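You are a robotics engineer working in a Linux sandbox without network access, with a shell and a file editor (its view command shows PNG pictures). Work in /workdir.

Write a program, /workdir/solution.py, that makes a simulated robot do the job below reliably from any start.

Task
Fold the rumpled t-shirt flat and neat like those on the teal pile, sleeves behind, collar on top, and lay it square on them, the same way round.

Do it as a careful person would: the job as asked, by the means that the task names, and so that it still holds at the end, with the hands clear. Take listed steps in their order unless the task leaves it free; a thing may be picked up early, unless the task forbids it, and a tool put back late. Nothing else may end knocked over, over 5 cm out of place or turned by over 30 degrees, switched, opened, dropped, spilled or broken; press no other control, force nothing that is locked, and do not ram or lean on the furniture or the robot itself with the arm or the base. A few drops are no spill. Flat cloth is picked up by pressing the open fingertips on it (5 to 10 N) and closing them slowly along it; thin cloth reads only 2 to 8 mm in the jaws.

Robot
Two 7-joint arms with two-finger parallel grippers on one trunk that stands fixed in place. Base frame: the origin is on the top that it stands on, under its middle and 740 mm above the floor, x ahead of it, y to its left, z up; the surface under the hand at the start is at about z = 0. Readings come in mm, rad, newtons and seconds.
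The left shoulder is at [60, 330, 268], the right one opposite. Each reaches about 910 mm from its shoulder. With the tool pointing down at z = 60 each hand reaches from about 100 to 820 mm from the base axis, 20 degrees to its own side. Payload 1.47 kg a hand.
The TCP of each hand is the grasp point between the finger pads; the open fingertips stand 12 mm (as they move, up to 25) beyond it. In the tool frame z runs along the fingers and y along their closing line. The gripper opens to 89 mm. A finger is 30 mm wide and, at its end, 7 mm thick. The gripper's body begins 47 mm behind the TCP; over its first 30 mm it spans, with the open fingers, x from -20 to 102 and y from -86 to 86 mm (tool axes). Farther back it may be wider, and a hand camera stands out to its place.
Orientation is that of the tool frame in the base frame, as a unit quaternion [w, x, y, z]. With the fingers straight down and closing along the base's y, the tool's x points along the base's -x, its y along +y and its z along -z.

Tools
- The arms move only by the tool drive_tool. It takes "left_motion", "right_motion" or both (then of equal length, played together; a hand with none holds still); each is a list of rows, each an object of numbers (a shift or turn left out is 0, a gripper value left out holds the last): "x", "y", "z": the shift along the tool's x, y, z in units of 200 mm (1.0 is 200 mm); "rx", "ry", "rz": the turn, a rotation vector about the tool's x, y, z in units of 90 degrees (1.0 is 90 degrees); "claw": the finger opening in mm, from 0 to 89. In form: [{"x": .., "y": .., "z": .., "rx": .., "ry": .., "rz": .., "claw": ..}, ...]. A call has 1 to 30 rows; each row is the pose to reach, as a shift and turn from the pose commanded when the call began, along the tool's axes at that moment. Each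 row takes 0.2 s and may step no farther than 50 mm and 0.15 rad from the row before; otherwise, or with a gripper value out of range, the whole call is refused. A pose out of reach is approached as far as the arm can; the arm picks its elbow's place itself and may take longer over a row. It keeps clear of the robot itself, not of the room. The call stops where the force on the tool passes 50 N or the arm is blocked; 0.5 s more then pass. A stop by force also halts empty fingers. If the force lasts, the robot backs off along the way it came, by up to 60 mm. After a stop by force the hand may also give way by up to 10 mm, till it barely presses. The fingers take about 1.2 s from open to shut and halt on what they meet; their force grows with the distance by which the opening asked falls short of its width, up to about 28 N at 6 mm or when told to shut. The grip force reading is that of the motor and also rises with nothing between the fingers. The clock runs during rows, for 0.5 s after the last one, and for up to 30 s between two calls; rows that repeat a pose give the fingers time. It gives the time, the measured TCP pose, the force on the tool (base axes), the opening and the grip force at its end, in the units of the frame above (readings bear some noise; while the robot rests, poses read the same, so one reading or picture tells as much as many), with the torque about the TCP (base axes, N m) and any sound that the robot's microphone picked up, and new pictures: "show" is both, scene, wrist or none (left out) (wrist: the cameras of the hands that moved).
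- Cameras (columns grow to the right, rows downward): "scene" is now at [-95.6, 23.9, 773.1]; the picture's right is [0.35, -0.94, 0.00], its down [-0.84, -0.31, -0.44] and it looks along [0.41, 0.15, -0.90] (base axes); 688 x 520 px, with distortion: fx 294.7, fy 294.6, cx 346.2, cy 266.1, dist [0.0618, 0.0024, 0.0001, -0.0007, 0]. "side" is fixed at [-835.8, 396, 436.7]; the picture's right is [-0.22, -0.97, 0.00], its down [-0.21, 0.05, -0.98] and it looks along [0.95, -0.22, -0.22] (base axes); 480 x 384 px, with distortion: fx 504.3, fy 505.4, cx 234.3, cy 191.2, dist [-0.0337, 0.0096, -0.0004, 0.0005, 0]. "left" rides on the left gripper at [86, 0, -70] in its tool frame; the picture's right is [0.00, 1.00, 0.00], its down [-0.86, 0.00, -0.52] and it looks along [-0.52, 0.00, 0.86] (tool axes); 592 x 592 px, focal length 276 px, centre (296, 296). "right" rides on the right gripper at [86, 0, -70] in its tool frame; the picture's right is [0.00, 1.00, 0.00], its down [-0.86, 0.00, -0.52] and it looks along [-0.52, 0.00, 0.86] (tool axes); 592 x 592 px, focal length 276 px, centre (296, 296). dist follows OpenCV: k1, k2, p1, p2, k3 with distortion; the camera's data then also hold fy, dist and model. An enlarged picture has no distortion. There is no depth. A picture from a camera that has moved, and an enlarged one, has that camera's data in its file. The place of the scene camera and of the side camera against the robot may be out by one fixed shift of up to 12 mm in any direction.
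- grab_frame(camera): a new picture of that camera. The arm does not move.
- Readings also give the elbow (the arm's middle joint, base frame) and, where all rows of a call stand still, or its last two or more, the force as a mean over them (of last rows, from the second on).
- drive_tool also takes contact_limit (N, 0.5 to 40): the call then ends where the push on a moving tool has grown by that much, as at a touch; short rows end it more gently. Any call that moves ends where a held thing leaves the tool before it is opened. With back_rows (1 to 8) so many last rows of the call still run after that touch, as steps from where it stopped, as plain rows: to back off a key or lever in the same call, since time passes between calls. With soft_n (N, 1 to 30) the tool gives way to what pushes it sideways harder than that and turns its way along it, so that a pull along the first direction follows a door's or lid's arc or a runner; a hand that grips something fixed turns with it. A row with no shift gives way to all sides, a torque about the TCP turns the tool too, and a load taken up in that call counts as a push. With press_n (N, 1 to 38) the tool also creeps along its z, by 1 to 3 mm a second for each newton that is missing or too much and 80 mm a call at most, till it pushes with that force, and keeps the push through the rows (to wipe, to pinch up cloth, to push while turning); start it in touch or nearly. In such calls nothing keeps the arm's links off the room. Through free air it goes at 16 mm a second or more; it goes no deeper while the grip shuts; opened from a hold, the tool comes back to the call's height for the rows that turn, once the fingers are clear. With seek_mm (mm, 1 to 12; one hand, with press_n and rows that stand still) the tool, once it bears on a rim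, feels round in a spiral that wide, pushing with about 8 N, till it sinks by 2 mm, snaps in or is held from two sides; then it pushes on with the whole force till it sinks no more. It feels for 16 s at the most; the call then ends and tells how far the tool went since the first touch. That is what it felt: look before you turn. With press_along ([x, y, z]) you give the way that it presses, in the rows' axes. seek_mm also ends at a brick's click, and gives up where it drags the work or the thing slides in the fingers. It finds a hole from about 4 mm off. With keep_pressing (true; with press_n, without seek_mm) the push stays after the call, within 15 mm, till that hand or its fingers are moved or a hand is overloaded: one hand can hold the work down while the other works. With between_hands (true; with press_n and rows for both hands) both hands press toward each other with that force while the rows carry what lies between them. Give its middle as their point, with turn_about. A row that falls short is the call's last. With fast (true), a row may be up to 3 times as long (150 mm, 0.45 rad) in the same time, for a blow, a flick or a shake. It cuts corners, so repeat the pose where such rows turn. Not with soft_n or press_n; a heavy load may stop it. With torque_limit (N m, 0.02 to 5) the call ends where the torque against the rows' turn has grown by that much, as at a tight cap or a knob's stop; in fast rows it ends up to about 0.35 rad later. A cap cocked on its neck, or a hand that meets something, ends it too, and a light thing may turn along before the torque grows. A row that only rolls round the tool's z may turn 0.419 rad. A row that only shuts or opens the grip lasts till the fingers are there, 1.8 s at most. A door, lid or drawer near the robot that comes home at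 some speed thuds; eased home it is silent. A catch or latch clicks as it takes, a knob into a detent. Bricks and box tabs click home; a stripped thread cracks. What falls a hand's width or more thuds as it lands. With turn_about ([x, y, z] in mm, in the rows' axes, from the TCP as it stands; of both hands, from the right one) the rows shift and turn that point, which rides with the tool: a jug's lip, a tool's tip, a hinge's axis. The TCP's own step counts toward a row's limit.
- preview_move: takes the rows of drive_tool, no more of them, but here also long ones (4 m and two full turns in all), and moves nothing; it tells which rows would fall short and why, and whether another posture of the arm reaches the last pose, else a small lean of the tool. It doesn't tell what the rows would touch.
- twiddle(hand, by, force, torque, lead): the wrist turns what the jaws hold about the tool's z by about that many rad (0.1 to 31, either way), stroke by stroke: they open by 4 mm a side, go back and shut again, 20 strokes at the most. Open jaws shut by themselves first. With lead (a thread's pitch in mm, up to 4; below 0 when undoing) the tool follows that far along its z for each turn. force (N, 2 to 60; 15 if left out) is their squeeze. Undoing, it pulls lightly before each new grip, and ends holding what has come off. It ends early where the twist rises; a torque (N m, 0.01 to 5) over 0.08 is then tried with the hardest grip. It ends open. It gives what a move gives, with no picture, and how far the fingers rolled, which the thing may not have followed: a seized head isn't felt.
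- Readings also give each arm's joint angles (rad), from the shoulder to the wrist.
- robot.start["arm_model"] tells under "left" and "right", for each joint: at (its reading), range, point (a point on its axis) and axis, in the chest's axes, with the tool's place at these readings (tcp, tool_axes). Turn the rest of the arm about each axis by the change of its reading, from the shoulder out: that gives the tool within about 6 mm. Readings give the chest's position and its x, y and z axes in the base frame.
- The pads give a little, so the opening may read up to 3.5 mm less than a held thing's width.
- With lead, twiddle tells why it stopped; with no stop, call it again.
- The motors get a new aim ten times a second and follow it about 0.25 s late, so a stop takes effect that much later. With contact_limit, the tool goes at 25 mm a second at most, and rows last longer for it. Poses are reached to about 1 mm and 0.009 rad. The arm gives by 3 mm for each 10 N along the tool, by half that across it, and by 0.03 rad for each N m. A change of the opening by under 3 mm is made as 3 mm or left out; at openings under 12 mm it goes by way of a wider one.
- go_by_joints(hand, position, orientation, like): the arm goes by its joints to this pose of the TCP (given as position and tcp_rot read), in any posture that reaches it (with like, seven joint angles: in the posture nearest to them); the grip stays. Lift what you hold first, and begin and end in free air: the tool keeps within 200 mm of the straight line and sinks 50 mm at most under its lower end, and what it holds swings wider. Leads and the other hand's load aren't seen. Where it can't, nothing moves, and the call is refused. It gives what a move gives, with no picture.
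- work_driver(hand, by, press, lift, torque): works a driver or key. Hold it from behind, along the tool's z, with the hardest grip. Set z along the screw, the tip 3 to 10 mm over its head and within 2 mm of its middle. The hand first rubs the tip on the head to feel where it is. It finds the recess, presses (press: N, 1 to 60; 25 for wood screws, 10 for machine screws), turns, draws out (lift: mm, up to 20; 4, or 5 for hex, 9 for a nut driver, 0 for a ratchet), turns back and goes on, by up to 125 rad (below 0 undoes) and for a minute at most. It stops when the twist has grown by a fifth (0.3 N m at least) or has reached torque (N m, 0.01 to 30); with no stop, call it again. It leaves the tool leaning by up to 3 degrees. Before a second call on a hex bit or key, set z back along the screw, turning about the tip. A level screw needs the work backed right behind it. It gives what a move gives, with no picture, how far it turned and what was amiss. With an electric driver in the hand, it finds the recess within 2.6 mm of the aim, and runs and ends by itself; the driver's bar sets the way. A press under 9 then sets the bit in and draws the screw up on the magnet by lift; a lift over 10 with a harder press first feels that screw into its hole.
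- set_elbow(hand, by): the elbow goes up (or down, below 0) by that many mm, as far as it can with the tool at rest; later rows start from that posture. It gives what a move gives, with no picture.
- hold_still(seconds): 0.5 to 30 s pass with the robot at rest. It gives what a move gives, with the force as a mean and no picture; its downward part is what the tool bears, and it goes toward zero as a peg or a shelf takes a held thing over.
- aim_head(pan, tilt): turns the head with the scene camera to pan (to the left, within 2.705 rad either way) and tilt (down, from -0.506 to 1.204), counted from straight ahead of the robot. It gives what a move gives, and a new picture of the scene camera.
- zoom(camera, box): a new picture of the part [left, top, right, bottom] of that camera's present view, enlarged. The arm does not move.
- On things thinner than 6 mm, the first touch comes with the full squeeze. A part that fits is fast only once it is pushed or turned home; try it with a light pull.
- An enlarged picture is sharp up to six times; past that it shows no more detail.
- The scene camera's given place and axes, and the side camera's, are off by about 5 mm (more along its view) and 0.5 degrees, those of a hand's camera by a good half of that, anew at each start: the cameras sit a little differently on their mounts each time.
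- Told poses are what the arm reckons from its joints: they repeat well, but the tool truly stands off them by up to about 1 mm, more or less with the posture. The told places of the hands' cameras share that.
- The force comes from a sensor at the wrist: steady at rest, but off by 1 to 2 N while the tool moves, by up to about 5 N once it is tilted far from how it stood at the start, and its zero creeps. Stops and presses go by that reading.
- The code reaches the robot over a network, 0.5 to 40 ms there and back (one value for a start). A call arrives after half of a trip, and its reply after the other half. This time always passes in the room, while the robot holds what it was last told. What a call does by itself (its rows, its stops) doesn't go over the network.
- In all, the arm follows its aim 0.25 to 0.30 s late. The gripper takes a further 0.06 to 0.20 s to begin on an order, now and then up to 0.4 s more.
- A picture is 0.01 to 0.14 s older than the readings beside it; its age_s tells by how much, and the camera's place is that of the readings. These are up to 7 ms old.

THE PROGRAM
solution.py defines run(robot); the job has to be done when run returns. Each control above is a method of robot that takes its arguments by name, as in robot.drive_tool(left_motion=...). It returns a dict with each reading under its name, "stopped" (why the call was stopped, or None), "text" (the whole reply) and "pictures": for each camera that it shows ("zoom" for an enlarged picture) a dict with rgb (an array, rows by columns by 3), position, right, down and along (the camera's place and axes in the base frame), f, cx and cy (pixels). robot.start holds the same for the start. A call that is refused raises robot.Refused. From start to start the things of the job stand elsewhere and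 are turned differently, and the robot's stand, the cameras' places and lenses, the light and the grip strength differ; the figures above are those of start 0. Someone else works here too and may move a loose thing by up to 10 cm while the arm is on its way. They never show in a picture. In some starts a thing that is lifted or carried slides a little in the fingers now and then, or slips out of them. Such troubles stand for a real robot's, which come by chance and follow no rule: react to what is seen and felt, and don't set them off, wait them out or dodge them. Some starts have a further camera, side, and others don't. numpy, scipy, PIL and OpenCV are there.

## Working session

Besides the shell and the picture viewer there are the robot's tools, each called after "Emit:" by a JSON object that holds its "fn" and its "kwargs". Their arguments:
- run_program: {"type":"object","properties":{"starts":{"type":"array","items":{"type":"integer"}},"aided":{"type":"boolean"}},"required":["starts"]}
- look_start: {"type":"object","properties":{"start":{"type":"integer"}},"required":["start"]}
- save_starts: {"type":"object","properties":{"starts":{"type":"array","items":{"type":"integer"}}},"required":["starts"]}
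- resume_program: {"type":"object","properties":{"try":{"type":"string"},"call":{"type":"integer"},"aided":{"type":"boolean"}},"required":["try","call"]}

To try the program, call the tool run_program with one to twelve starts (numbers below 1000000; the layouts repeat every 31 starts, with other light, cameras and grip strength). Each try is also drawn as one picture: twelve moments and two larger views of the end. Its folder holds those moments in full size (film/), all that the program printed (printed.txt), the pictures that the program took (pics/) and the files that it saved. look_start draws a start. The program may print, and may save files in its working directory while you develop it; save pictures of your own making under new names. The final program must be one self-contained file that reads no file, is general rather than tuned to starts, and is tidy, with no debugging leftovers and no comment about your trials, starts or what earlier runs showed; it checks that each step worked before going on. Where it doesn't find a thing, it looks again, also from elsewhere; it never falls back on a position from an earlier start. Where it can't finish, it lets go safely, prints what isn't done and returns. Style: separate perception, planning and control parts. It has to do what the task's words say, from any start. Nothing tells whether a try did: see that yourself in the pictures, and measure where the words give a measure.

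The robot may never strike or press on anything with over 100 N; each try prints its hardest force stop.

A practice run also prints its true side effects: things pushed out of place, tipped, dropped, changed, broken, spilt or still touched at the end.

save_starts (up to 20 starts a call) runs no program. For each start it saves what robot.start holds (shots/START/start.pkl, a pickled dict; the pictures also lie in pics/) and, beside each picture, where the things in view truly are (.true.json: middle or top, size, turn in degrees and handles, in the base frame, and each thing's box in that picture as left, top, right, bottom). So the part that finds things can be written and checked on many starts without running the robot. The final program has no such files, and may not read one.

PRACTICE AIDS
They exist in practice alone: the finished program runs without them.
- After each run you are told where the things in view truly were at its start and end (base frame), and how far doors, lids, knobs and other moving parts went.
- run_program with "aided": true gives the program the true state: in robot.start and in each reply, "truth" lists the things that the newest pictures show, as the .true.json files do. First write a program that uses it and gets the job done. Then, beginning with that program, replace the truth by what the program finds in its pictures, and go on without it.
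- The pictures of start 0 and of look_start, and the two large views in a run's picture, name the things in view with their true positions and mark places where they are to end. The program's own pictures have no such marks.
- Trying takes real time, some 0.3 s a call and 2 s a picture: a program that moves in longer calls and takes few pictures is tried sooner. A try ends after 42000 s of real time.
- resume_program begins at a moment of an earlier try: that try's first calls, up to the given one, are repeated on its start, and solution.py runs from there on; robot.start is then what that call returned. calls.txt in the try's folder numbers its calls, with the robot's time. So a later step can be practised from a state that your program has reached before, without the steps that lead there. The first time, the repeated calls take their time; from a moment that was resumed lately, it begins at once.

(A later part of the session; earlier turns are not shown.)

```bash
cd /workdir; cat src/a_head.py src/b_sight.py
```

```text
"""Fold a rumpled t-shirt and lay it on the pile of folded ones.

The shirt is hung from its corners till its hem or shoulders show, and is laid out
open by them, front up.  Lifted along a line across its chest, it is laid down halved.
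Both hands then pinch it along one side and lay it on the pile in a zigzag, which tucks
both sides and sleeves underneath.  A look after every step decides the next one.

Lengths are in mm and angles in degrees (joint angles in rad), in the base frame.
"""
import contextlib
import itertools
from dataclasses import dataclass, replace

import cv2
import numpy as np
from scipy import ndimage
from scipy.spatial import cKDTree
from scipy.spatial.transform import Rotation

HANDS = ("left", "right")
OTHER = {"left": "right", "right": "left"}
SIDE = {"left": 1, "right": -1}


# ======================================================================= geometry

def vec(*values):
    return np.array(values, float)


def norm(v):
    return np.linalg.norm(v, axis=-1)


def unit(v):
    v = np.asarray(v, float)
    return v / np.maximum(norm(v), 1e-9)[..., None]


def toward(heading):
    return vec(np.cos(np.radians(heading)), np.sin(np.radians(heading)))


def heading_of(v):
    v = np.asarray(v)
    return np.degrees(np.arctan2(v[..., 1], v[..., 0]))


def wrap(angle):
    return (angle + 180) % 360 - 180


def raised(points, z):
    """The same places on the table, at height z."""
    points = np.asarray(points, float)[..., :2]
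    return np.concatenate([points, np.full(points.shape[:-1] + (1,), float(z))], -1)


def rectangle(ahead, aside, step=25):
    """Points that cover the ranges ahead x aside."""
    ticks = [np.linspace(a, b, int(abs(b - a) / step) + 2) for a, b in (ahead, aside)]
    return np.array(list(itertools.product(*ticks)))


@dataclass
class Frame:
    """A place and a heading on the table; local points are (ahead, to the left)."""
    origin: np.ndarray
    heading: float

    def axes(self):
        return np.array([toward(self.heading), toward(self.heading + 90)])

    def world(self, local):
        return self.origin + np.asarray(local, float) @ self.axes()

    def local(self, points):
        return (np.asarray(points)[..., :2] - self.origin) @ self.axes().T


# ===================================================================== the garment

# A folded shirt's own frame has its origin in the middle, and the collar ahead.
PACK_LENGTH, PACK_WIDTH = 226, 188
PILE_TOP = 42
PILE_OUTLINE = [(95, 0), (98, 28), (105, 48), (95, 59), (84, 87), (-97, 82), (-108, 68), (-110, 0)]
PILE_PRINT = vec(-26, 0)

# Half of the open shirt's upper edge, from the middle of the collar.
NECK_OUTLINE = [(0, 0), (3, 30), (12, 52), (0, 64), (-27, 140)]
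BODY_WIDTH, BODY_LENGTH, SLEEVE_SPAN = 320, 412, 526
SHOULDER_SPAN, HEM_SPAN, FOLD_SPAN = 250, 272, 245      # between the two hands' pinches
PRINT_RADIUS, PRINT_TO_FOLD = 28, 83
FOLD_DRIFT = 9          # a fold forms so much farther from the robot than it is pinched
HALF_OPEN = 69000       # least area of a shirt on which a hem or shoulders can be told


# ====================================================================== perception

CELL = 2                # size of a cell in the maps of the table
MAP_CORNER = vec(-100, -900)
GRID = MAP_CORNER + CELL * np.moveaxis(np.indices((400, 900)), 0, -1)
NUDGES = np.array(list(itertools.product((0, -1, 1), (0, -1, 1), (0, -0.6, 0.6))))


def pixels(picture, points):
    """Where points of the base frame show in a picture."""
    rays = points - picture["position"]
    depth = np.maximum(rays @ picture["along"], 1)
    return np.stack([picture["f"] * (rays @ picture[axis]) / depth + picture[centre] - 0.5
                     for axis, centre in (("right", "cx"), ("down", "cy"))], -1)


def sample(layer, points):
    """The values of a map at places on the table."""
    cells = np.round((np.asarray(points) - MAP_CORNER) / CELL).astype(int)
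    return layer[tuple(np.clip(cells[..., i], 0, layer.shape[i] - 1) for i in (0, 1))]


def hull_mask(points):
    """The cells within the convex hull of the points."""
    cells = np.round((points - MAP_CORNER) / CELL).astype(np.int32)[:, ::-1].copy()
    return cv2.fillConvexPoly(np.zeros(GRID.shape[:2], np.uint8), cv2.convexHull(cells), 1) > 0


def depth_inside(mask):
    """How far each cell lies inside the mask."""
    return CELL * cv2.distanceTransform(mask.astype(np.uint8), cv2.DIST_L2, 5)


def blobs(mask, least_area):
    """The connected parts of a mask, largest first."""
    count, labels, stats, _ = cv2.connectedComponentsWithStats(mask.astype(np.uint8))
    areas = stats[:, cv2.CC_STAT_AREA]
    return [labels == i for i in sorted(range(1, count), key=lambda i: -areas[i]) if areas[i] >= least_area]


def straight_line(points, least_length):
    """The line through most of the points as a frame, or None if they cover too little of it."""
    if len(points) < 20:
        return None
    pairs = itertools.combinations(points[np.linspace(0, len(points) - 1, 12).astype(int)], 2)
    on = max((np.abs(Frame(a, heading_of(b - a)).local(points)[:, 1]) < 4 for a, b in pairs), key=np.sum)
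    middle = points[on].mean(0)
    line = Frame(middle, heading_of(np.linalg.svd(points[on] - middle, full_matrices=False)[2][0]))
    covered = 10 * len(np.unique(line.local(points[on])[:, 0] // 10))
    return line if covered >= least_length else None


def sort_colours(rgb):
    """Masks of the cloth, the wooden top and the print on the cloth."""
    smooth = cv2.GaussianBlur(np.ascontiguousarray(rgb), (0, 0), 0.7).astype(np.float32)
    chroma = smooth / (smooth.sum(2, keepdims=True) + 12)
    r, g, b = chroma.transpose(2, 0, 1)
    teal = (np.minimum(g, 1.15 * b) - r > 0.11) & (g > 0.72 * b)
    teal = ndimage.binary_dilation(ndimage.binary_opening(teal), iterations=2, mask=g > r + 0.02)
    wood = (r - b > 0.13) & (r - g > 0.03)
    if wood.any():
        wood &= g - b < np.median((g - b)[wood]) + 0.055
    ink = np.zeros_like(teal)
    for hole in blobs(ndimage.binary_fill_holes(teal) & ~teal, 1):
        if wood[hole].mean() < 0.5:
            ink |= hole
    return teal | ink, wood & ~ink, ink & (r > b + 0.1)


def colours_at(picture, points):
    """The masks of sort_colours at a grid of points in the base frame."""
    places = pixels(picture, points).astype(np.float32)
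    return [cv2.remap(mask.astype(np.float32), places, None, cv2.INTER_LINEAR) > 0.5
            for mask in sort_colours(picture["rgb"])]


def pile_points(pile, margin):
    half = vec(PACK_LENGTH, PACK_WIDTH) / 2 + margin
    return pile.world(rectangle((-half[0], half[0]), (-half[1], half[1]), 10))


class View:
    """What pictures show on a level plane, as maps; a known pile is blanked out."""

    def __init__(self, pictures, height, pile=None):
        self.cloth, self.wood, self.ink = (np.zeros(GRID.shape[:2], bool) for _ in range(3))
        for picture in pictures:
            cloth, wood, ink = colours_at(picture, raised(GRID, height))
            if pile is not None:
                eye, foot = np.array(picture["position"]), pile_points(pile, 10)
                top = eye[:2] + (foot - eye[:2]) * (eye[2] - height) / (eye[2] - PILE_TOP)
                cloth &= ~hull_mask(np.r_[foot, top])
            self.cloth |= cloth
            self.wood |= wood
            self.ink |= ink & cloth
        self.cloth &= ~self.wood

    def prints(self):
        """The cells of each print in view."""
        return [GRID[blob] for blob in blobs(self.ink, 800 / CELL ** 2)]

    def bare(self, points):
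        """Whether the wood shows at places that ought to be covered."""
        return len(points) > 0 and sample(self.wood, points).mean() > 0.06


class Outline:
    """The edge of cloth regions, as far as it stands against the wood."""

    def __init__(self, regions, wood):
        points, normals, bearings = [], [], []
        for region in regions:
            contour = max(cv2.findContours(region.astype(np.uint8), cv2.RETR_EXTERNAL,
                                           cv2.CHAIN_APPROX_NONE)[0], key=len)
            edge = ndimage.gaussian_filter1d(MAP_CORNER + CELL * contour[:, 0, ::-1], 1, 0, mode="wrap")
            near, far = (unit(np.roll(edge, k, 0) - np.roll(edge, -k, 0)) @ [[0, 1], [-1, 0]] for k in (3, 22))
            outward = 1 if sample(region, edge + 5 * near).mean() < 0.5 else -1
            points.append(edge + outward * near * CELL / 2)
            normals.append(outward * near)
            bearings.append(heading_of(outward * far))
        self.points, self.normals, self.bearings = map(np.concatenate, (points, normals, bearings))
        self.seen = sample(depth_inside(~wood), self.points) < 14

    def seeds(self):
        """Frames all along the edge, heading outward."""
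        return np.c_[self.points, self.bearings][::2]

    def fit(self, half_shape, seeds):
        """The frame in which a symmetric shape lies best on the edge, and its misfit."""
        corners = np.array(half_shape, float)
        sides = [(np.linspace(a, b, int(norm(b - a) / 7) + 2)[1:], unit(b - a) @ [[0, -1], [1, 0]])
                 for a, b in zip(corners, corners[1:])]
        shape = np.concatenate([np.c_[run, np.tile(normal, (len(run), 1))] for run, normal in sides])
        shape = np.r_[shape, shape * (1, -1, 1, -1)]
        spots, normals = shape[:, 0] + 1j * shape[:, 1], shape[:, 2] + 1j * shape[:, 3]
        tree = cKDTree(np.c_[self.points, 10 * self.normals])

        def misfit(poses):
            turn = np.exp(1j * np.radians(poses[..., 2:]))
            at, facing = poses[..., :1] + 1j * poses[..., 1:2] + turn * spots, 10 * turn * normals
            apart = tree.query(np.stack([at.real, at.imag, facing.real, facing.imag], -1),
                               distance_upper_bound=20)[0]
            return np.minimum(apart, 20).mean(-1)

        poses = seeds[np.argsort(misfit(seeds))[:10]]
        for step in (6, 6, 4, 4, 2, 2, 1, 1, 0.5):
            tries = poses[:, None] + step * NUDGES
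            poses = tries[np.arange(len(poses)), misfit(tries).argmin(1)]
        best = poses[misfit(poses).argmin()]
        return Frame(best[:2], wrap(best[2])), misfit(best)

    def nearest(self, place):
        return self.points[norm(self.points - place).argmin()]

    def facing(self, heading):
        """The points at which the edge faces this way."""
        return self.points[self.normals @ toward(heading) > 0.85]


def find_table(view):
    """The cells of the wooden top."""
    wood = ndimage.binary_opening(view.wood, iterations=4)
    parts = blobs(wood | ndimage.binary_dilation(view.cloth, iterations=4), 1)
    return hull_mask(GRID[parts[0] & wood]) if parts and (parts[0] & wood).any() else None


def find_pile(pictures, height=PILE_TOP - 5):
    """The frame of the pile's top shirt, told by its print and its outline, or None."""
    view = View(pictures, height)
    regions, found = blobs(view.cloth, 8000 / CELL ** 2), []
    for middle in [cells.mean(0) for cells in view.prints() if regions]:
        seeds = np.array([(*(middle - PILE_PRINT[0] * toward(h)), h) for h in range(0, 360, 6)])
        frame, misfit = Outline(regions, view.wood).fit(PILE_OUTLINE, seeds)
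        if misfit < 11 and norm(frame.local(middle) - PILE_PRINT) < 20:
            found.append((misfit, frame))
    return min(found, key=lambda f: f[0])[1] if found else None


class Shirt:
    """The loose shirt as it lies on the table."""

    def __init__(self, view, region, table):
        self.view, self.region, self.table, self.cells = view, region, table, GRID[region]
        self.outline = Outline([region], view.wood)
        self.middle = (self.cells.min(0) + self.cells.max(0)) / 2
        self.core = GRID[depth_inside(region) > 20]
        self.area = len(self.cells) * CELL ** 2

    @classmethod
    def find(cls, pictures, table, pile):
        view = View(pictures, 4, pile)
        regions = [r for r in blobs(view.cloth, 9000 / CELL ** 2) if table[r].mean() > 0.3]
        return cls(view, regions[0], table) if regions else None

    def inward(self, point, depth):
        """A place so far inside the edge point, and the heading in which that sticks out."""
        out = unit(point - self.cells[norm(self.cells - point) < 45].mean(0))
        return point - depth * out, heading_of(out)

    def hidden(self):
        """The points of the outline that lie on the table and were not seen against it."""
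        return self.outline.points[~self.outline.seen & (sample(depth_inside(self.table), self.outline.points) > 15)]

    def covers(self, frame, ahead, aside):
        return sample(self.region, frame.world(rectangle(ahead, aside, 10))).mean() > 0.96

    def bulk(self, points):
        """The area of cloth around each point; it is small where a part sticks out."""
        return cKDTree(self.cells[::4]).query_ball_point(points, 45, return_length=True) * 4 * CELL ** 2

    def corners(self):
        """Where along the outline parts stick out, the most pointed first."""
        edge, found = self.outline.points, []
        bulk = self.bulk(edge)
        for i in np.argsort(bulk):
            if bulk[i] < 2500 and all(norm(edge[i] - edge[k]) > 60 for k in found):
                found.append(i)
        return found

    def tips(self, held):
        """Places to hang the shirt from, the pointed and outlying ones first.

        What hung lowest is a free corner, so places far from the line last held count most.
        """
        edge, tips = self.outline.points[self.outline.seen], []
        hung = 0 if held is None else norm(edge[:, None] - held).min(1)
        for point in edge[np.argsort(self.bulk(edge) / 20 - norm(edge - self.cells.mean(0)) - 1.5 * hung)]:
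            if all(norm(point - other) > 70 for other in tips):
                tips.append(point)
        return tips[:6]

    def ends(self):
        """The two places on the edge that lie farthest apart."""
        edge = self.outline.points[::2]
        apart = norm(edge[:, None] - edge)
        return edge[list(np.unravel_index(apart.argmax(), apart.shape))]

    def shoulders(self):
        """Where to pinch the shoulders, if the collar's shape shows in the outline."""
        neck, misfit = self.outline.fit(NECK_OUTLINE, self.outline.seeds())
        if misfit > 4.2 or not self.covers(neck, (-90, -45), (-90, 90)):
            return None
        ahead = np.interp(SHOULDER_SPAN / 2, *np.array(NECK_OUTLINE).T[::-1])
        edges = [self.outline.nearest(neck.world((ahead, side * SHOULDER_SPAN / 2))) for side in (1, -1)]
        return np.array(edges) - 14 * toward(neck.heading)

    def hem(self):
        """Where to pinch the hem: a straight edge that leaves a long one at a square corner."""
        edge, ends, found = self.outline.points, self.ends(), []
        for a, b in itertools.permutations(self.corners(), 2):
            length = norm(edge[a] - edge[b])
            if not 205 < length < BODY_WIDTH + 10:
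                continue
            way = 1 if (b - a) % len(edge) < len(edge) / 2 else -1
            run = edge[(a + way * np.arange(way * (b - a) % len(edge))) % len(edge)]
            back = edge[(a - way * np.arange(5, 90)) % len(edge)]
            line = straight_line(run[norm(run - edge[a]) < 0.66 * length], 0.45 * length)
            side = straight_line(back, 120)
            if line is None or side is None:
                continue
            aslant = abs(wrap(2 * (line.heading - side.heading) - 180)) / 2
            dents = line.local(run[8:])[:, 1] * np.sign(line.local(side.origin)[1])
            if aslant < 28 and -56 < dents.min() and dents.max() < 16:
                doubt = aslant + 2 * dents.max() - dents.min() / 3 + 15 * (norm(ends - edge[b]).min() > 35)
                square = edge[a] + 20 * unit(line.origin - edge[a]) + 11 * unit(side.origin - edge[a])
                found.append((doubt, [square, self.inward(edge[b], 24)[0]]))
        return np.array(min(found, key=lambda f: f[0])[1]) if found else None

    def body(self, heading):
        """The frame on the middle line of a shirt that lies open with its collar about this way."""
        guess, sides = Frame(self.cells.mean(0), heading), []
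        for side in (1, -1):
            points = self.outline.facing(heading + 90 * side)
            sides.append(straight_line(points[np.abs(guess.local(points)[:, 1] - side * 155) < 40], 70))
        if not all(sides):
            return None
        turns = [wrap(2 * (line.heading - heading)) / 2 for line in sides]
        body = Frame((sides[0].origin + sides[1].origin) / 2, heading + np.mean(turns))
        width = body.local(sides[0].origin)[1] - body.local(sides[1].origin)[1]
        return body if abs(turns[0] - turns[1]) < 20 and -45 < width - BODY_WIDTH < 20 else None

    def print_in(self, frame):
        """The print's middle in a frame that heads to the collar, told by its lower rim."""
        for cells in map(frame.local, self.view.prints()):
            rim = np.percentile(cells[:, 0], 1)
            return vec(rim + PRINT_RADIUS, np.median(cells[cells[:, 0] < rim + PRINT_RADIUS, 1]))
        return None

    def fold_line(self, body):
        """The frame on the line about which to halve the open shirt, if its front is up."""
        middle = self.print_in(body)
        if middle is None or abs(middle[1]) > 30:
            return None
        below = PRINT_TO_FOLD + FOLD_DRIFT * toward(body.heading)[0]
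        fold = Frame(body.world((middle[0] - below, middle[1] / 2)), body.heading)
        return fold if self.covers(fold, (-30, 50), (-130, 130)) else None

    def end_places(self, body, end, span):
        """Where to pinch the open shirt at its collar end (1) or its hem (-1)."""
        cells, places = body.local(GRID[self.region & self.table]), []
        for aside in (span / 2, -span / 2):
            strip = cells[np.abs(cells[:, 1] - aside) < 4, 0]
            if not len(strip):
                return None
            places.append((end * ((end * strip).max() - 15), aside))
        return body.world(places)

    def pack(self, heading):
        """The frame of the shirt if it lies neatly halved, front up, with its collar about this way."""
        fold = straight_line(self.outline.facing(heading + 180), 170)
        if fold is None:
            return None
        frame = Frame(fold.origin, heading + wrap(2 * (fold.heading - 90 - heading)) / 2)
        middle, cells = self.print_in(frame), frame.local(self.cells)
        if middle is None:
            return None
        length = cells[np.abs(cells[:, 1] - middle[1]) < 70, 0].max()
        pack = Frame(frame.world((length / 2, middle[1])), frame.heading)
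        neat = abs(length - PACK_LENGTH) < 22 and abs(middle[0] - length / 2 - PILE_PRINT[0]) < 22
        return pack if neat and not self.view.bare(pack.world(rectangle((-90, 60), (-135, 135), 10))) else None


def hanging(picture, left, right):
    """How far the shirt hangs down between two points, and whether it shows its whole back."""
    across, down = np.meshgrid(np.linspace(0.1, 0.9, 50), np.arange(30, BODY_LENGTH + 15, 4))
    cloth, _, ink = colours_at(picture, left + across[..., None] * (right - left) - down[..., None] * vec(0, 0, 1))
    length = max(down[cloth.mean(1) > 0.2, 0], default=BODY_LENGTH)
    return max(length, 300), cloth[down < 325].mean() > 0.97 and ink.sum() < 20


class Stack:
    """The pile with the folded shirt on it."""

    def __init__(self, picture, near):
        self.view = View([picture], PILE_TOP + 15)
        self.regions = [GRID[region] for region in blobs(self.view.cloth, 15000 / CELL ** 2)]
        self.cells = min(self.regions, key=lambda cells: norm(cells.mean(0) - near), default=None)

    def faults(self, pile):
        """What is wrong with the shirt, in words."""
        if len(self.regions) != 1:
            return ["it is not on the pile"]
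        faults, cells, size = [], pile.local(self.cells), vec(PACK_LENGTH, PACK_WIDTH)
        if (np.abs(cells).max(0) > size / 2 + 18).any() or (np.ptp(cells, axis=0) > size + 27).any():
            faults.append("it sticks out over the pile")
        if not any((np.abs(pile.local(ink.mean(0)) - PILE_PRINT) < (26, 20)).all() for ink in self.view.prints()):
            faults.append("its front is not on top in the middle")
        return faults
```

```bash
cd /workdir; cat src/c_arms.py
```

```text
# ================================================================ planning: the arms

FINGERTIP = 25          # from the TCP to the tips of the shut fingers
ROOM_X = (-170, 625)    # the arms keep between these, clear of the walls
SAFE_GAP = 20           # least clearance of a planned move
MOST_SAG = 60           # of an elbow, before it is raised again
TRIES_PER_ROUTE = 5
ROLLS = np.arange(-60, 61, 15)
PITCHES = vec(-42, -24, -12, 0, 12, 24, 42)
LEANS = np.array(list(itertools.product(ROLLS, PITCHES)), float)

# The mast of the head and its foot, as balls.
MAST = np.array([(-150 * f, 0, 780 * f) for f in np.linspace(0, 0.9, 14)]
                + [(x, 0, 70) for x in (30, 55, 80)])
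MAST_RADIUS = 18

# The balls that stand for an arm, from its column to its fingertips.
HAND_BALLS = np.array([(0, 0, -247, 40), (0, 0, -200, 40), (0, 0, -155, 40), (0, 0, -110, 42),
                       (0, 25, -75, 28), (0, -25, -75, 28), (86, 0, -85, 24), (55, 0, -110, 18),
                       (-45, 0, -120, 22), (0, 30, -28, 20), (0, -30, -28, 20), (0, 0, 5, 16)], float)
RADII = np.r_[[78] * 4, [72] * 2, [52] * 4, [48] * 2, [45] * 5, [40] * 2, HAND_BALLS[:, 3]]
TRUNK, LIMB, HAND = slice(0, 8), slice(6, None), slice(17, None)


def tool_axes(heading, roll, pitch, flip):
    """Tool orientations whose fingers close across the heading.

    Roll swings the fingertips to the left of the heading, pitch swings them against
    it; the camera lies along the heading, or opposite if flipped.
    """
    angles = np.stack(np.broadcast_arrays(heading, roll, pitch), -1)
    down = np.diag([-1.0, 1, -1] if flip else [1.0, -1, -1])
    return Rotation.from_euler("ZXY", angles, degrees=True).as_matrix() @ down


class Arm:
    """Kinematics and shape of one arm; every method takes a batch of postures."""

    def __init__(self, start, hand):
        model, chest = start["arm_model"][hand], np.array(start["chest position"], float)
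        self.zero, self.limits = np.array(model["at"]), np.array(model["range"])
        self.points, self.axes = np.array(model["point"]) + chest, unit(model["axis"])
        self.tcp = np.array(model["tcp"]) + chest
        self.tool = Rotation.from_matrix(np.array(model["tool_axes"]).T).as_matrix()
        self.skews = [np.cross(np.eye(3), axis) for axis in self.axes]
        self.shoulder = self.points[0]
        self.to_elbow = np.sign(self.axes[4] @ (self.points[3] - self.points[4]))
        self.roll_sense = -np.sign(self.axes[6] @ self.tool[:, 2])

    def forward(self, q):
        """TCP, tool axes, and the point and axis of each joint."""
        turn, shift = np.broadcast_to(np.eye(3), (len(q), 3, 3)), np.zeros((len(q), 3))
        points, axes = [], []
        for i, skew in enumerate(self.skews):
            points.append(turn @ self.points[i] + shift)
            axes.append(turn @ self.axes[i])
            angle = (q[:, i] - self.zero[i])[:, None, None]
            turn = turn @ (np.eye(3) + np.sin(angle) * skew + (1 - np.cos(angle)) * (skew @ skew))
            shift = points[-1] - turn @ self.points[i]
        return turn @ self.tcp + shift, turn @ self.tool, np.stack(points, 1), np.stack(axes, 1)

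    def solve(self, tcp, tool, q, steps, elbow_up):
        """Joint angles that reach the poses from q, and by how far they miss.

        Without elbow_up the joints take the least motion, as the robot's own do.
        """
        spare = np.broadcast_to(0.03 * elbow_up * np.eye(7)[2][:, None], (len(q), 7, 1))
        for _ in range(steps):
            at, axes, points, joints = self.forward(q)
            twist = 0.5 * np.cross(axes, tool, axis=1).sum(2)
            error = np.concatenate([(tcp - at) / 300, twist, -0.03 * q[:, 2:3]], 1)
            jacobian = np.concatenate([np.cross(joints, at[:, None] - points) / 300, joints, spare], 2)
            step = np.linalg.solve(jacobian @ jacobian.transpose(0, 2, 1) + 1e-4 * np.eye(7),
                                   jacobian @ error[..., None])[..., 0]
            step *= np.minimum(1, 0.4 / (np.abs(step).max(1, keepdims=True) + 1e-9))
            q = np.clip(q + step, self.limits[:, 0] + 0.05, self.limits[:, 1] - 0.05)
        at, axes = self.forward(q)[:2]
        return q, norm(tcp - at) + 200 * np.linalg.norm(tool - axes, axis=(1, 2))

    def reach(self, tcp, tool, wrist=None):
        """Elbow-up postures; wrist is the camera's heading counted from the arm's own."""
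        bearing = heading_of(tcp - 200 * tool[:, :, 2] - self.shoulder)
        if wrist is None:
            wrist = wrap(heading_of(tool[:, :, 0]) - bearing)
        q = np.tile(vec(0, -0.2, 0, 1.9, 0, 1.4, 0), (len(tcp), 1))
        q[:, 0] = np.radians(bearing) * np.sign(self.axes[0, 2])
        q[:, 6] = np.radians(wrist) * self.roll_sense
        return self.solve(tcp, tool, q, 14, True)

    def elbow_sag(self, q):
        """How far the elbow stands aside from its highest place."""
        points = self.forward(q[None])[2][0] - self.shoulder
        return abs(points[3] @ unit(np.cross(points[4], (0, 0, 1))))

    def straightened(self, a, b, splits=3):
        """Postures from a to b between which the tool keeps near the straight line."""
        tcp, tool = self.forward(np.array([a, (a + b) / 2, b]))[:2]
        between = (tcp[0] + tcp[2]) / 2
        if norm(tcp[1] - between) < 45 or not splits:
            return [a, b]
        q, miss = self.solve(between[None], tool[1:2], (a + b)[None] / 2, 10, True)
        if miss[0] > 3:
            return [a, b]
        return self.straightened(a, q[0], splits - 1) + self.straightened(q[0], b, splits - 1)[1:]

    def balls(self, q):
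        tcp, tool, points, axes = self.forward(q)
        shoulder, wrist, elbow = points[:, 0], points[:, 4], (points[:, 2] + points[:, 3]) / 2
        centres = ([shoulder * (1, 1, f) for f in (0.15, 0.4, 0.65, 0.9)]
                   + [shoulder + axes[:, 1] * d for d in (-35, 35)]
                   + [shoulder + (points[:, 2] - shoulder) * f for f in (0.25, 0.5, 0.75, 1)]
                   + [elbow + axes[:, 3] * d for d in (-55, 55)]
                   + [wrist + axes[:, 4] * self.to_elbow * d for d in (300, 240, 180, 120, 60)]
                   + [wrist + axes[:, 5] * d for d in (-30, 30)]
                   + [tcp + tool @ ball[:3] for ball in HAND_BALLS])
        return np.stack(centres, 1)


def own_gap(balls):
    """Clearance of an arm from the mast, its own trunk, the walls and the table."""
    mast = norm(balls[:, LIMB, None] - MAST) - RADII[LIMB, None] - MAST_RADIUS
    trunk = norm(balls[:, HAND, None] - balls[:, None, TRUNK]) - RADII[HAND, None] - RADII[TRUNK]
    walls = np.minimum(balls[..., 0] - ROOM_X[0], ROOM_X[1] - balls[..., 0]) - RADII
    table = (balls[..., 2] - RADII)[:, 6:-3] + 10
    return np.min([mast.min((1, 2)), trunk.min((1, 2)), walls.min(1), table.min(1)], 0)


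def touches(balls, pile):
    """Whether a hand would touch the pile."""
    hand = balls[:, HAND]
    outside = np.concatenate([np.abs(pile.local(hand)) - vec(PACK_LENGTH, PACK_WIDTH) / 2 - 4,
                              hand[..., 2:] - PILE_TOP], -1)
    return (norm(np.maximum(outside, 0)) < RADII[HAND] + 3).any(1)


def mutual_gaps(left, right):
    """Clearance between each posture of one arm and each of the other."""
    a, b = (balls.reshape(-1, 3).astype(np.float32) for balls in (left, right))
    squares = (a * a).sum(1)[:, None] + (b * b).sum(1) - 2 * a @ b.T
    apart = np.sqrt(np.maximum(squares, 0)) - np.tile(RADII, len(right)).astype(np.float32)
    apart = apart.reshape(len(left), len(RADII), -1) - RADII[:, None].astype(np.float32)
    return apart.min(1).reshape(len(left), len(right), -1).min(2)


@dataclass
class Stop:
    """A place for the fingertips: of one hand, or of both with the left one gap ahead.

    The fingers close across the heading.  Roll and pitch are (least, best, most).
    """
    centre: np.ndarray
    heading: float
    gap: float = 0
    roll: tuple = (-60, 0, 60)
    pitch: tuple = (-45, 0, 45)

    def tip(self, hand):
        return self.centre + np.r_[toward(self.heading), 0] * SIDE[hand] * self.gap / 2


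@dataclass
class Plan:
    """For each stop of a route the hands' (TCP, tool axes) on the way there.

    With them go the joint angles at both ends, and the side of each hand's camera.
    """
    legs: list
    first: dict
    last: dict
    flips: dict


def fill_in(route, hands):
    """The route with stops added between distant ones, and where its own stops lie."""
    filled, marks = [route[0]], [0]
    for before, stop in zip(route, route[1:]):
        longest = max(norm(stop.tip(h) - before.tip(h)) for h in hands)
        parts = int(max(longest / 130, abs(stop.heading - before.heading) / 30)) + 1
        for f in np.arange(1, parts + 1) / parts:
            filled.append(Stop(*(np.add(a, np.subtract(b, a) * f)
                                 for a, b in zip(vars(before).values(), vars(stop).values()))))
        marks.append(len(filled) - 1)
    return filled, marks


def rows_between(start, goal, stride=47):
    """Poses in steps small enough for one row each, alike in number for both hands."""
    turns = {h: Rotation.from_matrix(start[h][1].T @ goal[h][1]).as_rotvec() for h in goal}
    count = max(int(max(norm(goal[h][0] - start[h][0]) / stride, norm(turns[h]) / 0.14)) + 1 for h in goal)
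    return [{h: (start[h][0] + (goal[h][0] - start[h][0]) * f,
                 start[h][1] @ Rotation.from_rotvec(turns[h] * f).as_matrix()) for h in goal}
            for f in np.arange(1, count + 1) / count]


def crowding(gap):
    """The cost of coming this near to something."""
    return np.where(gap < SAFE_GAP, 1e4, (np.maximum(60 - gap, 0) / 10) ** 2)


def cheapest_leans(costs):
    """The cheapest sequence of leans that changes gradually: (cost, choices or None)."""
    grid = (len(ROLLS), len(PITCHES)) * costs[0].ndim
    totals = [costs[0].reshape(grid)]
    for cost in costs[1:]:
        best = totals[-1]
        for axis in range(len(grid)):
            shape = [5 if a == axis else 1 for a in range(len(grid))]
            best = ndimage.grey_erosion(best, structure=-vec(4, 1, 0, 1, 4).reshape(shape),
                                        mode="constant", cval=1e5)
        totals.append(cost.reshape(grid) + best)
    if totals[-1].min() >= 1e4:
        return np.inf, None
    cells, chosen, change = np.moveaxis(np.indices(grid), 0, -1), [], 0
    for total in totals[::-1]:
        index = np.argmin(total + change)
        steps = np.abs(cells - np.unravel_index(index, grid))
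        change = np.where(steps.max(-1) > 2, 1e5, (steps ** 2).sum(-1))
        chosen.append(np.unravel_index(index, costs[0].shape))
    return totals[-1].min(), chosen[::-1]


class Postures:
    """Chooses how the tools lean along a route, so that the arms reach and stay clear."""

    def __init__(self, start):
        self.arms = {h: Arm(start, h) for h in HANDS}
        self.rest, self.aside = (
            {h: self.arms[h].reach(vec(x, y * SIDE[h], 410)[None], tool_axes(0, 0, 0, 0)[None])[0][0]
             for h in HANDS} for x, y in ((380, 400), (310, 580)))

    def discomfort(self, hand, q, balls):
        """The cost of postures of one arm: for being cramped, and for coming near to things."""
        off_axis = norm((balls[:, HAND][:, :2].mean(1) - self.arms[hand].shoulder)[:, :2]) - 70
        awkward = np.maximum(np.c_[0.45 - q[:, 5], 0.5 - q[:, 3], q[:, 3] - 2.85], 0) @ (15, 20, 20)
        return crowding(np.minimum(own_gap(balls), off_axis)) + awkward

    def options(self, hand, route, flip, pile):
        """For each stop and each lean: its cost, pose, joint angles and balls."""
        arm = self.arms[hand]
        tips, headings = np.array([s.tip(hand) for s in route]), np.array([s.heading for s in route])
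        ranges = np.array([(s.roll, s.pitch) for s in route], float)[:, None]
        allowed = ((LEANS > ranges[..., 0] - 5) & (LEANS < ranges[..., 2] + 5)).all(2)
        stop, lean = np.nonzero(allowed)
        tool = tool_axes(headings[stop], *LEANS[lean].T, flip)
        tcp = tips[stop] - FINGERTIP * tool[:, :, 2]
        wrist = headings + 180 * flip - heading_of(tips - arm.shoulder)
        q, miss = arm.reach(tcp, tool, (wrist + wrap(wrist[0]) - wrist[0])[stop])
        balls = arm.balls(q)
        leaning = ((LEANS[lean] - ranges[stop, 0, :, 1]) / (30, 15)) ** 2
        cost = self.discomfort(hand, q, balls) + leaning.sum(1)
        good = (miss < 1) & (cost < 1e4) & (~touches(balls, pile) if pile else True)
        return [tuple(a[good & (stop == k)] for a in (lean, cost, tcp, tool, q, balls))
                for k in range(len(route))]

    @staticmethod
    def lean_costs(options, idle):
        """For each stop the cost of every choice of leans for the moving hands, or None."""
        tables = []
        for at_stop in zip(*options.values()):
            leans, costs, _, _, _, balls = zip(*at_stop)
            table = np.full((len(LEANS),) * len(leans), 1e5)
            if len(leans) == 2:
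                table[np.ix_(*leans)] = costs[0][:, None] + costs[1] + crowding(mutual_gaps(*balls))
            else:
                table[leans[0]] = costs[0] + crowding(mutual_gaps(balls[0], idle)[:, 0])
            if table.min() >= 1e4:
                return None
            tables.append(table)
        return tables

    def least_gap(self, traces):
        """The least clearance while the arms pass through these postures together."""
        left, right = (self.arms[h].balls(np.array(traces[h])) for h in HANDS)
        apart = norm(left[:, :, None] - right[:, None]) - RADII[:, None] - RADII
        return min(apart.min(), own_gap(left).min(), own_gap(right).min())

    def step(self, row, joints):
        """The joint angles after a row, moved as the robot would; None if it is missed."""
        moved = {h: self.arms[h].solve(tcp[None], tool[None], joints[h][None], 3, False)
                 for h, (tcp, tool) in row.items()}
        if all(miss[0] < 3 for _, miss in moved.values()):
            return {**joints, **{h: q[0] for h, (q, _) in moved.items()}}
        return None

    def sagged(self, hand, q, share=1):
        """Whether an elbow has to be raised, which is sooner where the arm is near to something."""
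        sag = self.arms[hand].elbow_sag(q) / (share * MOST_SAG)
        return sag > 1 or (sag > 0.6 and own_gap(self.arms[hand].balls(q[None]))[0] < 2 * SAFE_GAP)

    def rows_till_sag(self, rows, joints):
        """How many of the rows can be driven before an elbow has to be raised."""
        for k, row in enumerate(rows):
            joints = self.step(row, joints)
            if joints and any(self.sagged(h, joints[h]) for h in row):
                return k + 1
            if joints is None:
                break
        return len(rows)

    def track(self, poses, joints):
        """How many of the poses are reached clear of everything, and the joint angles there."""
        now = {h: [a[0] for a in self.arms[h].forward(joints[h][None])[:2]] for h in poses[0]}
        for k, goal in enumerate(poses):
            trace = [joints]
            for row in rows_between(now, goal):
                trace.append(self.step(row, trace[-1]))
                if trace[-1] is None:
                    return k, joints
                for h, (tcp, tool) in row.items():
                    if self.sagged(h, trace[-1][h]):
                        q = self.arms[h].solve(tcp[None], tool[None], trace[-1][h][None], 8, True)[0]
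                        trace.append({**trace[-1], h: q[0]})
            if self.least_gap({h: [t[h] for t in trace] for h in HANDS}) < SAFE_GAP - 5:
                return k, joints
            now, joints = goal, trace[-1]
        return len(poses), joints

    def plan(self, route, hands, joints, pile, flips=None):
        """A checked plan for a route that keeps off the pile if one is given, or None.

        With flips the hands go on from the given joint angles with their grip as it is.
        Without, they may start in any posture, and joints only tells of an idle arm.
        """
        route, marks = fill_in(route, hands)
        idle = self.arms[OTHER[hands[0]]].balls(joints[OTHER[hands[0]]][None])
        options = {(h, flip): self.options(h, route, flip, pile)
                   for h in hands for flip in ([flips[h]] if flips else (0, 1))}
        options = {key: value for key, value in options.items() if all(len(o[0]) for o in value)}
        found = []
        for keys in itertools.product(*([key for key in options if key[0] == h] for h in hands)):
            costs = self.lean_costs({key[0]: options[key] for key in keys}, idle)
            if costs:
                found.append((*cheapest_leans(costs), keys, costs))
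        for _ in range(TRIES_PER_ROUTE):
            found = sorted((f for f in found if f[1]), key=lambda f: f[0])
            if not found:
                break
            _, cells, keys, costs = found[0]
            picks = [{key[0]: [a[options[key][k][0] == lean][0] for a in options[key][k][2:5]]
                      for key, lean in zip(keys, cell)} for k, cell in enumerate(cells)]
            poses = [{h: tuple(pick[h][:2]) for h in hands} for pick in picks]
            first = joints if flips else {**joints, **{h: picks[0][h][2] for h in hands}}
            reached, last = self.track(poses, first)
            if reached == len(poses):
                return Plan([poses[a + 1:b + 1] for a, b in zip([-1] + marks, marks)], first, last, dict(keys))
            for k in range(max(reached - 1, 0), reached + 1):
                for axis, lean in enumerate(cells[k]):
                    np.moveaxis(costs[k], axis, 0)[lean] += 15
            found[0] = (*cheapest_leans(costs), keys, costs)
        return None

    def swing(self, hand, start, goal, other, need):
        """The postures by which an empty hand swings clear to the goal, or None."""
        arm = self.arms[hand]
        for way in (arm.straightened(start, goal), np.linspace(start, goal, 4)):
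            trace = np.concatenate([np.linspace(a, b, 8) for a, b in zip(way, way[1:])])
            heights = arm.forward(trace)[0][:, 2]
            if (heights.min() >= min(130, heights[0] - 5, heights[-1] - 5)
                    and self.least_gap({hand: trace, OTHER[hand]: [other]}) >= need):
                return [(hand, q) for q in way[1:] if np.abs(goal - start).max() > 0.02]
        return None

    def swings(self, start, goal, gap=SAFE_GAP - 5):
        """Swings (hand, joint angles) that take both empty hands to the goal, or None."""
        postures = [(start[h], self.rest[h], self.aside[h], goal[h]) for h in HANDS]
        need = min(gap, self.least_gap({h: [start[h]] for h in HANDS}) - 5)
        queue, seen = [((0, 0), [])], {(0, 0)}
        for state, done in queue:
            for target, i in itertools.product((3, 1, 2), (0, 1)):
                after = state[:i] + (target,) + state[i + 1:]
                if after not in seen:
                    way = self.swing(HANDS[i], postures[i][state[i]], postures[i][target],
                                     postures[1 - i][state[1 - i]], need)
                    if way is not None:
                        if after == (3, 3):
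                            return done + way
                        seen.add(after)
                        queue.append((after, done + way))
        return None
```

```bash
cd /workdir; cat src/d_errands.py
```

```text
# ============================================================= planning: the errands

LEVEL = (-24, 0, 24)
UPRIGHT = dict(roll=(0, 0, 0), pitch=LEVEL)
SITES_TRIED = 12
FARTHEST = 560      # for cloth that both hands are to pick up again
OVERHANG = 100      # that the open shirt may hang over the table's far edge

# The hand camera's place, and the middle of its view beside the fingers, in the tool's axes.
CAMERA, CLEAR_VIEW, LOOK_HEIGHT = vec(86, 0, -70), vec(-0.23, 0, 0.973), 480

# Zigzags as (offset from the pack's middle, height of the fingertips).  Cloth that is
# lowered as fast as it is moved sideways lies down where it touches, and turns where
# the hands turn.
HALVING = [(-112, 265), (-102, 228), (100, 12)]
STACKING = [(82, 380), (62, 330), (-108, 160), (-18, 92), (72, 14)]
SIDE_PINCHES = (44, -96)    # along the pack
SIDE_LINE = 90              # across it


@dataclass
class Errand:
    """Pinch the cloth, carry it and lay it down.

    A landing is a list of stops: it starts with the cloth hanging, and its last two
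    take the opened hands away.  If widest is set, the cloth is first drawn taut.  The
    collar comes to lie to the left (1) or right (-1) of the landing's heading.
    """
    name: str
    hands: tuple
    pinch: Stop
    opening: float
    landings: callable
    widest: float = 0
    collar: int = 0
    landing: list = None
    plan: Plan = None

    def held_line(self):
        """Points on the table along the line at which the cloth is let go."""
        return np.linspace(*(self.landing[-3].tip(h)[:2] for h in HANDS))


def stop_at(frame, across, height, gap=0, **lean):
    return Stop(raised(frame.world((0, across)), height), frame.heading, gap, **lean)


def uncrossed(heading):
    """A heading from the right hand to the left, counted so that a turn never crosses the arms."""
    return 90 + wrap(heading - 90)


def pair_pinches(places):
    """The ways to pinch two places at once: (stop, index of the left hand's place)."""
    ways = [(uncrossed(heading_of(places[i] - places[1 - i])), i) for i in (0, 1)]
    return [(Stop(raised(places.mean(0), 0), heading, norm(places[0] - places[1]), **UPRIGHT), i)
            for heading, i in sorted(ways, key=lambda way: abs(way[0] - 90)) if abs(heading - 90) < 140]


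def zigzag(frame, sense, base, gap, path, least_roll):
    """A landing along a path that counts to the frame's left (sense 1) or right (-1)."""
    *turns, (end, low) = path
    trailing = tuple(sorted(-sense * roll for roll in (least_roll, 33, 45)))
    return [stop_at(frame, sense * across, base + height, gap, pitch=LEVEL) for across, height in turns] + [
        stop_at(frame, sense * end, base + low, gap, roll=trailing, pitch=LEVEL),
        stop_at(frame, sense * (end + 20), base + low + 55, gap, roll=trailing, pitch=LEVEL),
        stop_at(frame, sense * end, base + 180, max(gap, 220))]


def drag(site, gap, hang, depth):
    """A landing that sets the cloth's lower edge down up to so far beyond the site, and draws the rest to it.

    What finds no room is heaped under the hands.
    """
    depth, top = min(depth, hang - 15), hang + 20
    path = [(-depth, top), (0, max(top - 1.08 * depth, 30)), (0, 25), (0, 80), (-25, 180)]
    return [stop_at(site, across, height, gap) for across, height in path]


def berth_for(pile):
    """The nearest place at which both hands reach a pile that stands too far to one side."""
    across, y = toward(pile.heading + 90), np.copysign(390, pile.origin[1])
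    x = pile.origin[0] + (y - pile.origin[1]) * across[0] / across[1]
    return Frame(vec(np.clip(x, 280, 340), y), pile.heading)


class Planner:
    """Finds places on the table for each errand, and routes there that the arms can go."""

    def __init__(self, postures, table, pile):
        self.postures, self.pile, self.pack_sites = postures, pile, {}
        self.sides = [(hand, side) for hand in HANDS for side in (1, -1)
                      if self.can(self.stacking(hand, side))]
        self.berth = pile if self.sides else berth_for(pile)
        self.open_side = -1 if pile.origin[1] > 0 else 1
        self.reserved = hull_mask(np.r_[pile_points(pile, 15), pile_points(self.berth, 15)])
        free = ~self.reserved
        feet = [(arm.shoulder, 70) for arm in postures.arms.values()] + [(ball, 50) for ball in MAST[-3:]]
        for centre, radius in feet:
            free &= norm(GRID - centre[:2]) > radius
        self.clear = depth_inside(free & (GRID[..., 0] < ROOM_X[1]))
        self.room = depth_inside(free & table & (GRID[..., 0] < FARTHEST))

    def can(self, route, hands=HANDS):
        return self.postures.plan(route, hands, self.postures.rest, self.pile)

    def sites(self, footprint, fringe, headings, forward, apart=35):
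        """Frames with the footprint on the free table, the handiest first.

        The fringe may hang over the table's edge, but not lie on anything.
        """
        centres, found, tried = rectangle((140, 520), (-520, 520), 20), [], []
        for heading in headings:
            room, clear = (sample(layer, centres[:, None] + Frame(vec(0, 0), heading).world(spots)).min(1)
                           for layer, spots in ((self.room, footprint), (self.clear, fringe)))
            cost = (np.abs(centres - (forward, 0)) @ (1.3, 1) + 2 * abs(abs(heading) - 90)
                    - 3 * np.minimum(clear, 25))
            fits = (room > 0) & (clear > 0)
            found += [(c, Frame(centre, heading)) for c, centre in zip(cost[fits], centres[fits])]
        for _, site in sorted(found, key=lambda f: f[0]):
            if all(site.heading != t.heading or norm(site.origin - t.origin) > apart for t in tried):
                tried.append(site)
                yield site

    def within_reach(self, places):
        """Whether places on the table are neither too near to a shoulder nor too far from one."""
        apart = np.array([norm(places - arm.shoulder[:2]) for arm in self.postures.arms.values()])
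        return 140 < apart.min() and apart.max() < 900

    def pick(self, pinch, hands):
        """The stops down to a pinch, or None if the hands can't get there."""
        fingers = [Frame(pinch.tip(h)[:2], pinch.heading).world(rectangle((-5, 5), (-25, 25))) for h in hands]
        if pinch.centre[2] == 0 and not sample(self.clear, np.array(fingers)).all():
            return None
        above = Stop(pinch.centre + (0, 0, 170), pinch.heading, pinch.gap and max(pinch.gap, 200), (-30, 0, 30))
        stops = [above, replace(pinch, centre=pinch.centre + (0, 0, 70), roll=(-15, 0, 15)),
                 replace(pinch, centre=pinch.centre + (0, 0, 15))]
        return stops if self.can(stops, hands) else None

    def settle(self, errand):
        """The errand with the first landing that can be planned, or None."""
        pinch, pick = errand.pinch, self.pick(errand.pinch, errand.hands)
        landings = errand.landings(max(pinch.gap, 0.9 * errand.widest)) if pick else []
        for landing in itertools.islice(landings, SITES_TRIED):
            hover = replace(landing[0], gap=pinch.gap)
            lift = replace(hover, centre=raised(pinch.centre, min(hover.centre[2], 330)), heading=pinch.heading)
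            plan = self.can(pick + [lift, hover] + landing, errand.hands)
            if plan and all(self.postures.swings(end, self.postures.rest) is not None
                            for end in (plan.first, plan.last)):
                return replace(errand, landing=landing, plan=plan)
        return None

    def resettle(self, errand, gap, joints, hang=None, front_up=False):
        """The errand planned on from where the cloth hangs, for the hands' true gap, or None.

        A drag is fitted to the length that hangs.  A shirt that will land front up is not
        taken by its far end again, so that end may hang over the table's edge.
        """
        same = [replace(stop, gap=gap) for stop in errand.landing]
        site = Frame(same[-3].centre[:2], same[-3].heading)
        depth = norm(same[0].centre[:2] - site.origin)
        extras = (OVERHANG, OVERHANG / 2, 0) if front_up else (0,)
        fitted = [drag(site, gap, hang, depth + extra) for extra in extras] if hang else []
        for landing in itertools.islice(itertools.chain(fitted, [same], errand.landings(gap)), SITES_TRIED):
            plan = self.postures.plan(same[:1] + landing, errand.hands, joints, self.pile, errand.plan.flips)
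            if plan:
                return replace(errand, landing=landing, plan=plan)
        return None

    # ------------------------------------------------------------------- landings

    def trails(self, heading, outward, way):
        """Landings that lay cloth out in a line behind the tip by which it hangs from one hand."""
        line = rectangle((-225, 235), (-75, 75))
        for site in self.sites(line, np.r_[line, rectangle((-280, 280), (-40, 40))], way * vec(90, 70, 110), 320):
            yield [Stop(raised(site.world((along, 0)), height), heading + wrap(2 * (site.heading - outward)) / 2)
                   for along, height in ((-270, 550), (225, 25), (225, 80), (225, 180))]

    def drags(self, gap, hang, width):
        """Landings that draw the cloth toward the robot, the long and handy ones first."""
        found = []
        for depth in np.arange(hang - 15, 180, -20):
            sites = self.sites(rectangle((-gap / 2, gap / 2), (35 - depth, 10)),
                               rectangle((-width / 2, width / 2), (-depth, 35)), (90, 75, 105), 260)
            found += [(abs(site.origin[1]) + 2 * abs(site.heading - 90) - 3 * depth, drag(site, gap, hang, depth))
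                      for site in itertools.islice(sites, 5)]
        return filter(self.can, (landing for _, landing in sorted(found, key=lambda f: f[0])))

    def halvings(self, gap, collar, onward):
        """Landings that halve the shirt where the onward errand can take it up."""
        body = rectangle((-125, 125), (-105, 105))
        whole = np.r_[rectangle((-160, 160), (-112, 112)), rectangle((-200, 200), (-50, 50))]
        headings = np.arange(15, 166, 15) if onward == self.stack else (0, 15, 30, 45, 135, 150, 165, 180)
        sites = (site for site in self.sites(body, whole, headings, 330, 25) if self.within_reach(site.world(body)))
        for site in itertools.islice(sites, 45):
            landing, key = zigzag(site, -collar, 0, gap, HALVING, 0), (*site.origin, site.heading, collar, onward)
            if key not in self.pack_sites:
                pack = Frame(site.origin, site.heading + 90 * collar)
                self.pack_sites[key] = bool(self.can(landing) and onward(pack))
            if self.pack_sites[key]:
                yield landing

    def stacking(self, collar_hand, side):
        """The landing on the pile for a pack held at its left (side 1) or right (-1)."""
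        ahead = SIDE[collar_hand]
        frame = Frame(self.pile.world((np.mean(SIDE_PINCHES), 0)), uncrossed(self.pile.heading + 90 - 90 * ahead))
        return zigzag(frame, side * ahead, PILE_TOP, np.ptp(SIDE_PINCHES), STACKING, 15)

    @staticmethod
    def side_pinch(pack, collar_hand, side):
        return Stop(raised(pack.world((np.mean(SIDE_PINCHES), side * SIDE_LINE)), 0),
                    uncrossed(pack.heading + 90 - 90 * SIDE[collar_hand]), np.ptp(SIDE_PINCHES), **UPRIGHT)

    # -------------------------------------------------------------------- errands

    def draw_out(self, place, heading, way, height=0, opening=50):
        """Hang the shirt from one point and lay it out in a line, to the left (way 1) or right (-1) if it can be."""
        def errand(way, hand, turned):
            return Errand("draw out", (hand,), Stop(raised(place, height), turned, **UPRIGHT), opening,
                          lambda _: self.trails(turned, heading, way))
        hands = sorted(HANDS, key=lambda h: SIDE[h] * (self.pile.origin[1] - 0.3 * place[1]))
        return first_of(self.settle(errand(*choice))
                        for choice in itertools.product((way, -way), hands, heading + vec(0, 45, -45, 90)))

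    def take_off(self):
        """Lift the shirt off the pile by its top layer, so that it falls open."""
        return self.draw_out(self.pile.origin, self.pile.heading, self.open_side, PILE_TOP + 25, 30)

    def spread(self, ends):
        """Hold the shirt taut by its ends and lay what hangs between them out flat."""
        return first_of(self.settle(Errand("spread", HANDS, pinch, 45, lambda gap: self.drags(gap, 300, gap + 70),
                                           SLEEVE_SPAN)) for pinch, _ in pair_pinches(ends))

    def lay(self, places, by_hem):
        """Hold the shirt by its hem or its shoulders and lay it out open."""
        hang, widest, collar = (BODY_LENGTH, BODY_WIDTH, -1) if by_hem else (BODY_LENGTH - 15, SHOULDER_SPAN + 35, 1)
        return first_of(self.settle(Errand("lay", HANDS, pinch, 45, lambda gap: self.drags(gap, hang, 390),
                                           widest, collar)) for pinch, _ in pair_pinches(places))

    def halve(self, fold, onward):
        """Lift the open shirt by its fold line and lay it down with the lower half underneath."""
        def errand(pinch, collar):
            return Errand("halve", HANDS, pinch, 45, lambda gap: self.halvings(gap, collar, onward),
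                          FOLD_SPAN + 25, collar)
        return first_of(self.settle(errand(pinch, 1 if left_place else -1))
                        for pinch, left_place in pair_pinches(fold.world([(0, FOLD_SPAN / 2), (0, -FOLD_SPAN / 2)])))

    def turn(self, pack):
        """Lift the halved shirt by its fold and lay it down so that it can be stacked."""
        return self.halve(Frame(pack.world((9 - PACK_LENGTH / 2, 0)), pack.heading), self.stack)

    def stack(self, pack):
        """Hold the halved shirt along one side and lay it on the pile with both sides under."""
        return first_of(self.settle(Errand("stack", HANDS, self.side_pinch(pack, *way), 45,
                                           lambda _, way=way: [self.stacking(*way)])) for way in self.sides)

    def push(self, start, end):
        """A plan that slides the pile along one of its axes by open fingers at its foot, or None."""
        line, length = Frame(start, heading_of(end - start)), norm(end - start)
        behind = np.abs(toward(line.heading - self.pile.heading)) @ (PACK_LENGTH, PACK_WIDTH) / 2 + 6
        path = [(-50, 180), (-50, 60), (-35, 3), (length, 3), (length - 30, 12), (length - 50, 180)]
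        route = [Stop(raised(line.world((along - behind, 0)), height), line.heading, 0, (-15, 0, 15), (-24, -24, 0))
                 for along, height in path]
        return self.postures.plan(route, ("left" if start[1] > 0 else "right",), self.postures.rest, None)

    def pushes(self, start, end):
        """The pushes that take the pile from one place to another, around the arm's foot."""
        ahead, aside = Frame(start, self.pile.heading).local(end)[:, None] * self.pile.axes()
        corner = max(start + ahead, start + aside,
                     key=lambda c: min(norm(c - arm.shoulder[:2]) for arm in self.postures.arms.values()))
        return filter(None, (self.push(a, b) for a, b in ((start, corner), (corner, end)) if norm(b - a) > 15))


def first_of(candidates):
    return next((c for c in candidates if c is not None), None)


def plan_look(postures, place):
    """A hand and the joint angles of both arms for looking down on a place, or None."""
    turns = np.array(list(itertools.product(range(-180, 180, 30), range(-30, 31, 15), range(-36, 13, 12))))
    tool, found = tool_axes(*turns.T, 0), []
    sight = tool @ CLEAR_VIEW
    tcp = raised(place, 0) + sight * LOOK_HEIGHT / sight[:, 2:] - tool @ CAMERA
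    slant = np.degrees(np.arccos(np.minimum(-sight[:, 2], 1)))
    for hand, away in itertools.product(HANDS, (postures.rest, postures.aside)):
        arm, other = postures.arms[hand], postures.arms[OTHER[hand]].balls(away[OTHER[hand]][None])
        q, miss = arm.reach(tcp, tool)
        balls = arm.balls(q)
        in_view = np.maximum(260 - norm(balls[:, :HAND.start, :2] - place), 0) * (balls[:, :HAND.start, 2] < 400)
        cost = (postures.discomfort(hand, q, balls) + crowding(mutual_gaps(balls, other)[:, 0]) + (slant / 6) ** 2
                + 3 * np.abs(np.sin(np.radians(turns[:, 0]))) + np.abs(turns[:, 0]) / 60 + in_view.sum(1) / 100
                + 3 * (away is postures.aside) - SIDE[hand] * place[1] / 150 + 1e4 * (miss > 1))
        found += [(cost[k], hand, {**away, hand: q[k]}) for k in np.argsort(cost)[:3] if cost[k] < 1e3]
    return first_of((hand, joints) for _, hand, joints in sorted(found, key=lambda f: f[0])
                    if postures.swings(postures.rest, joints) is not None)
```

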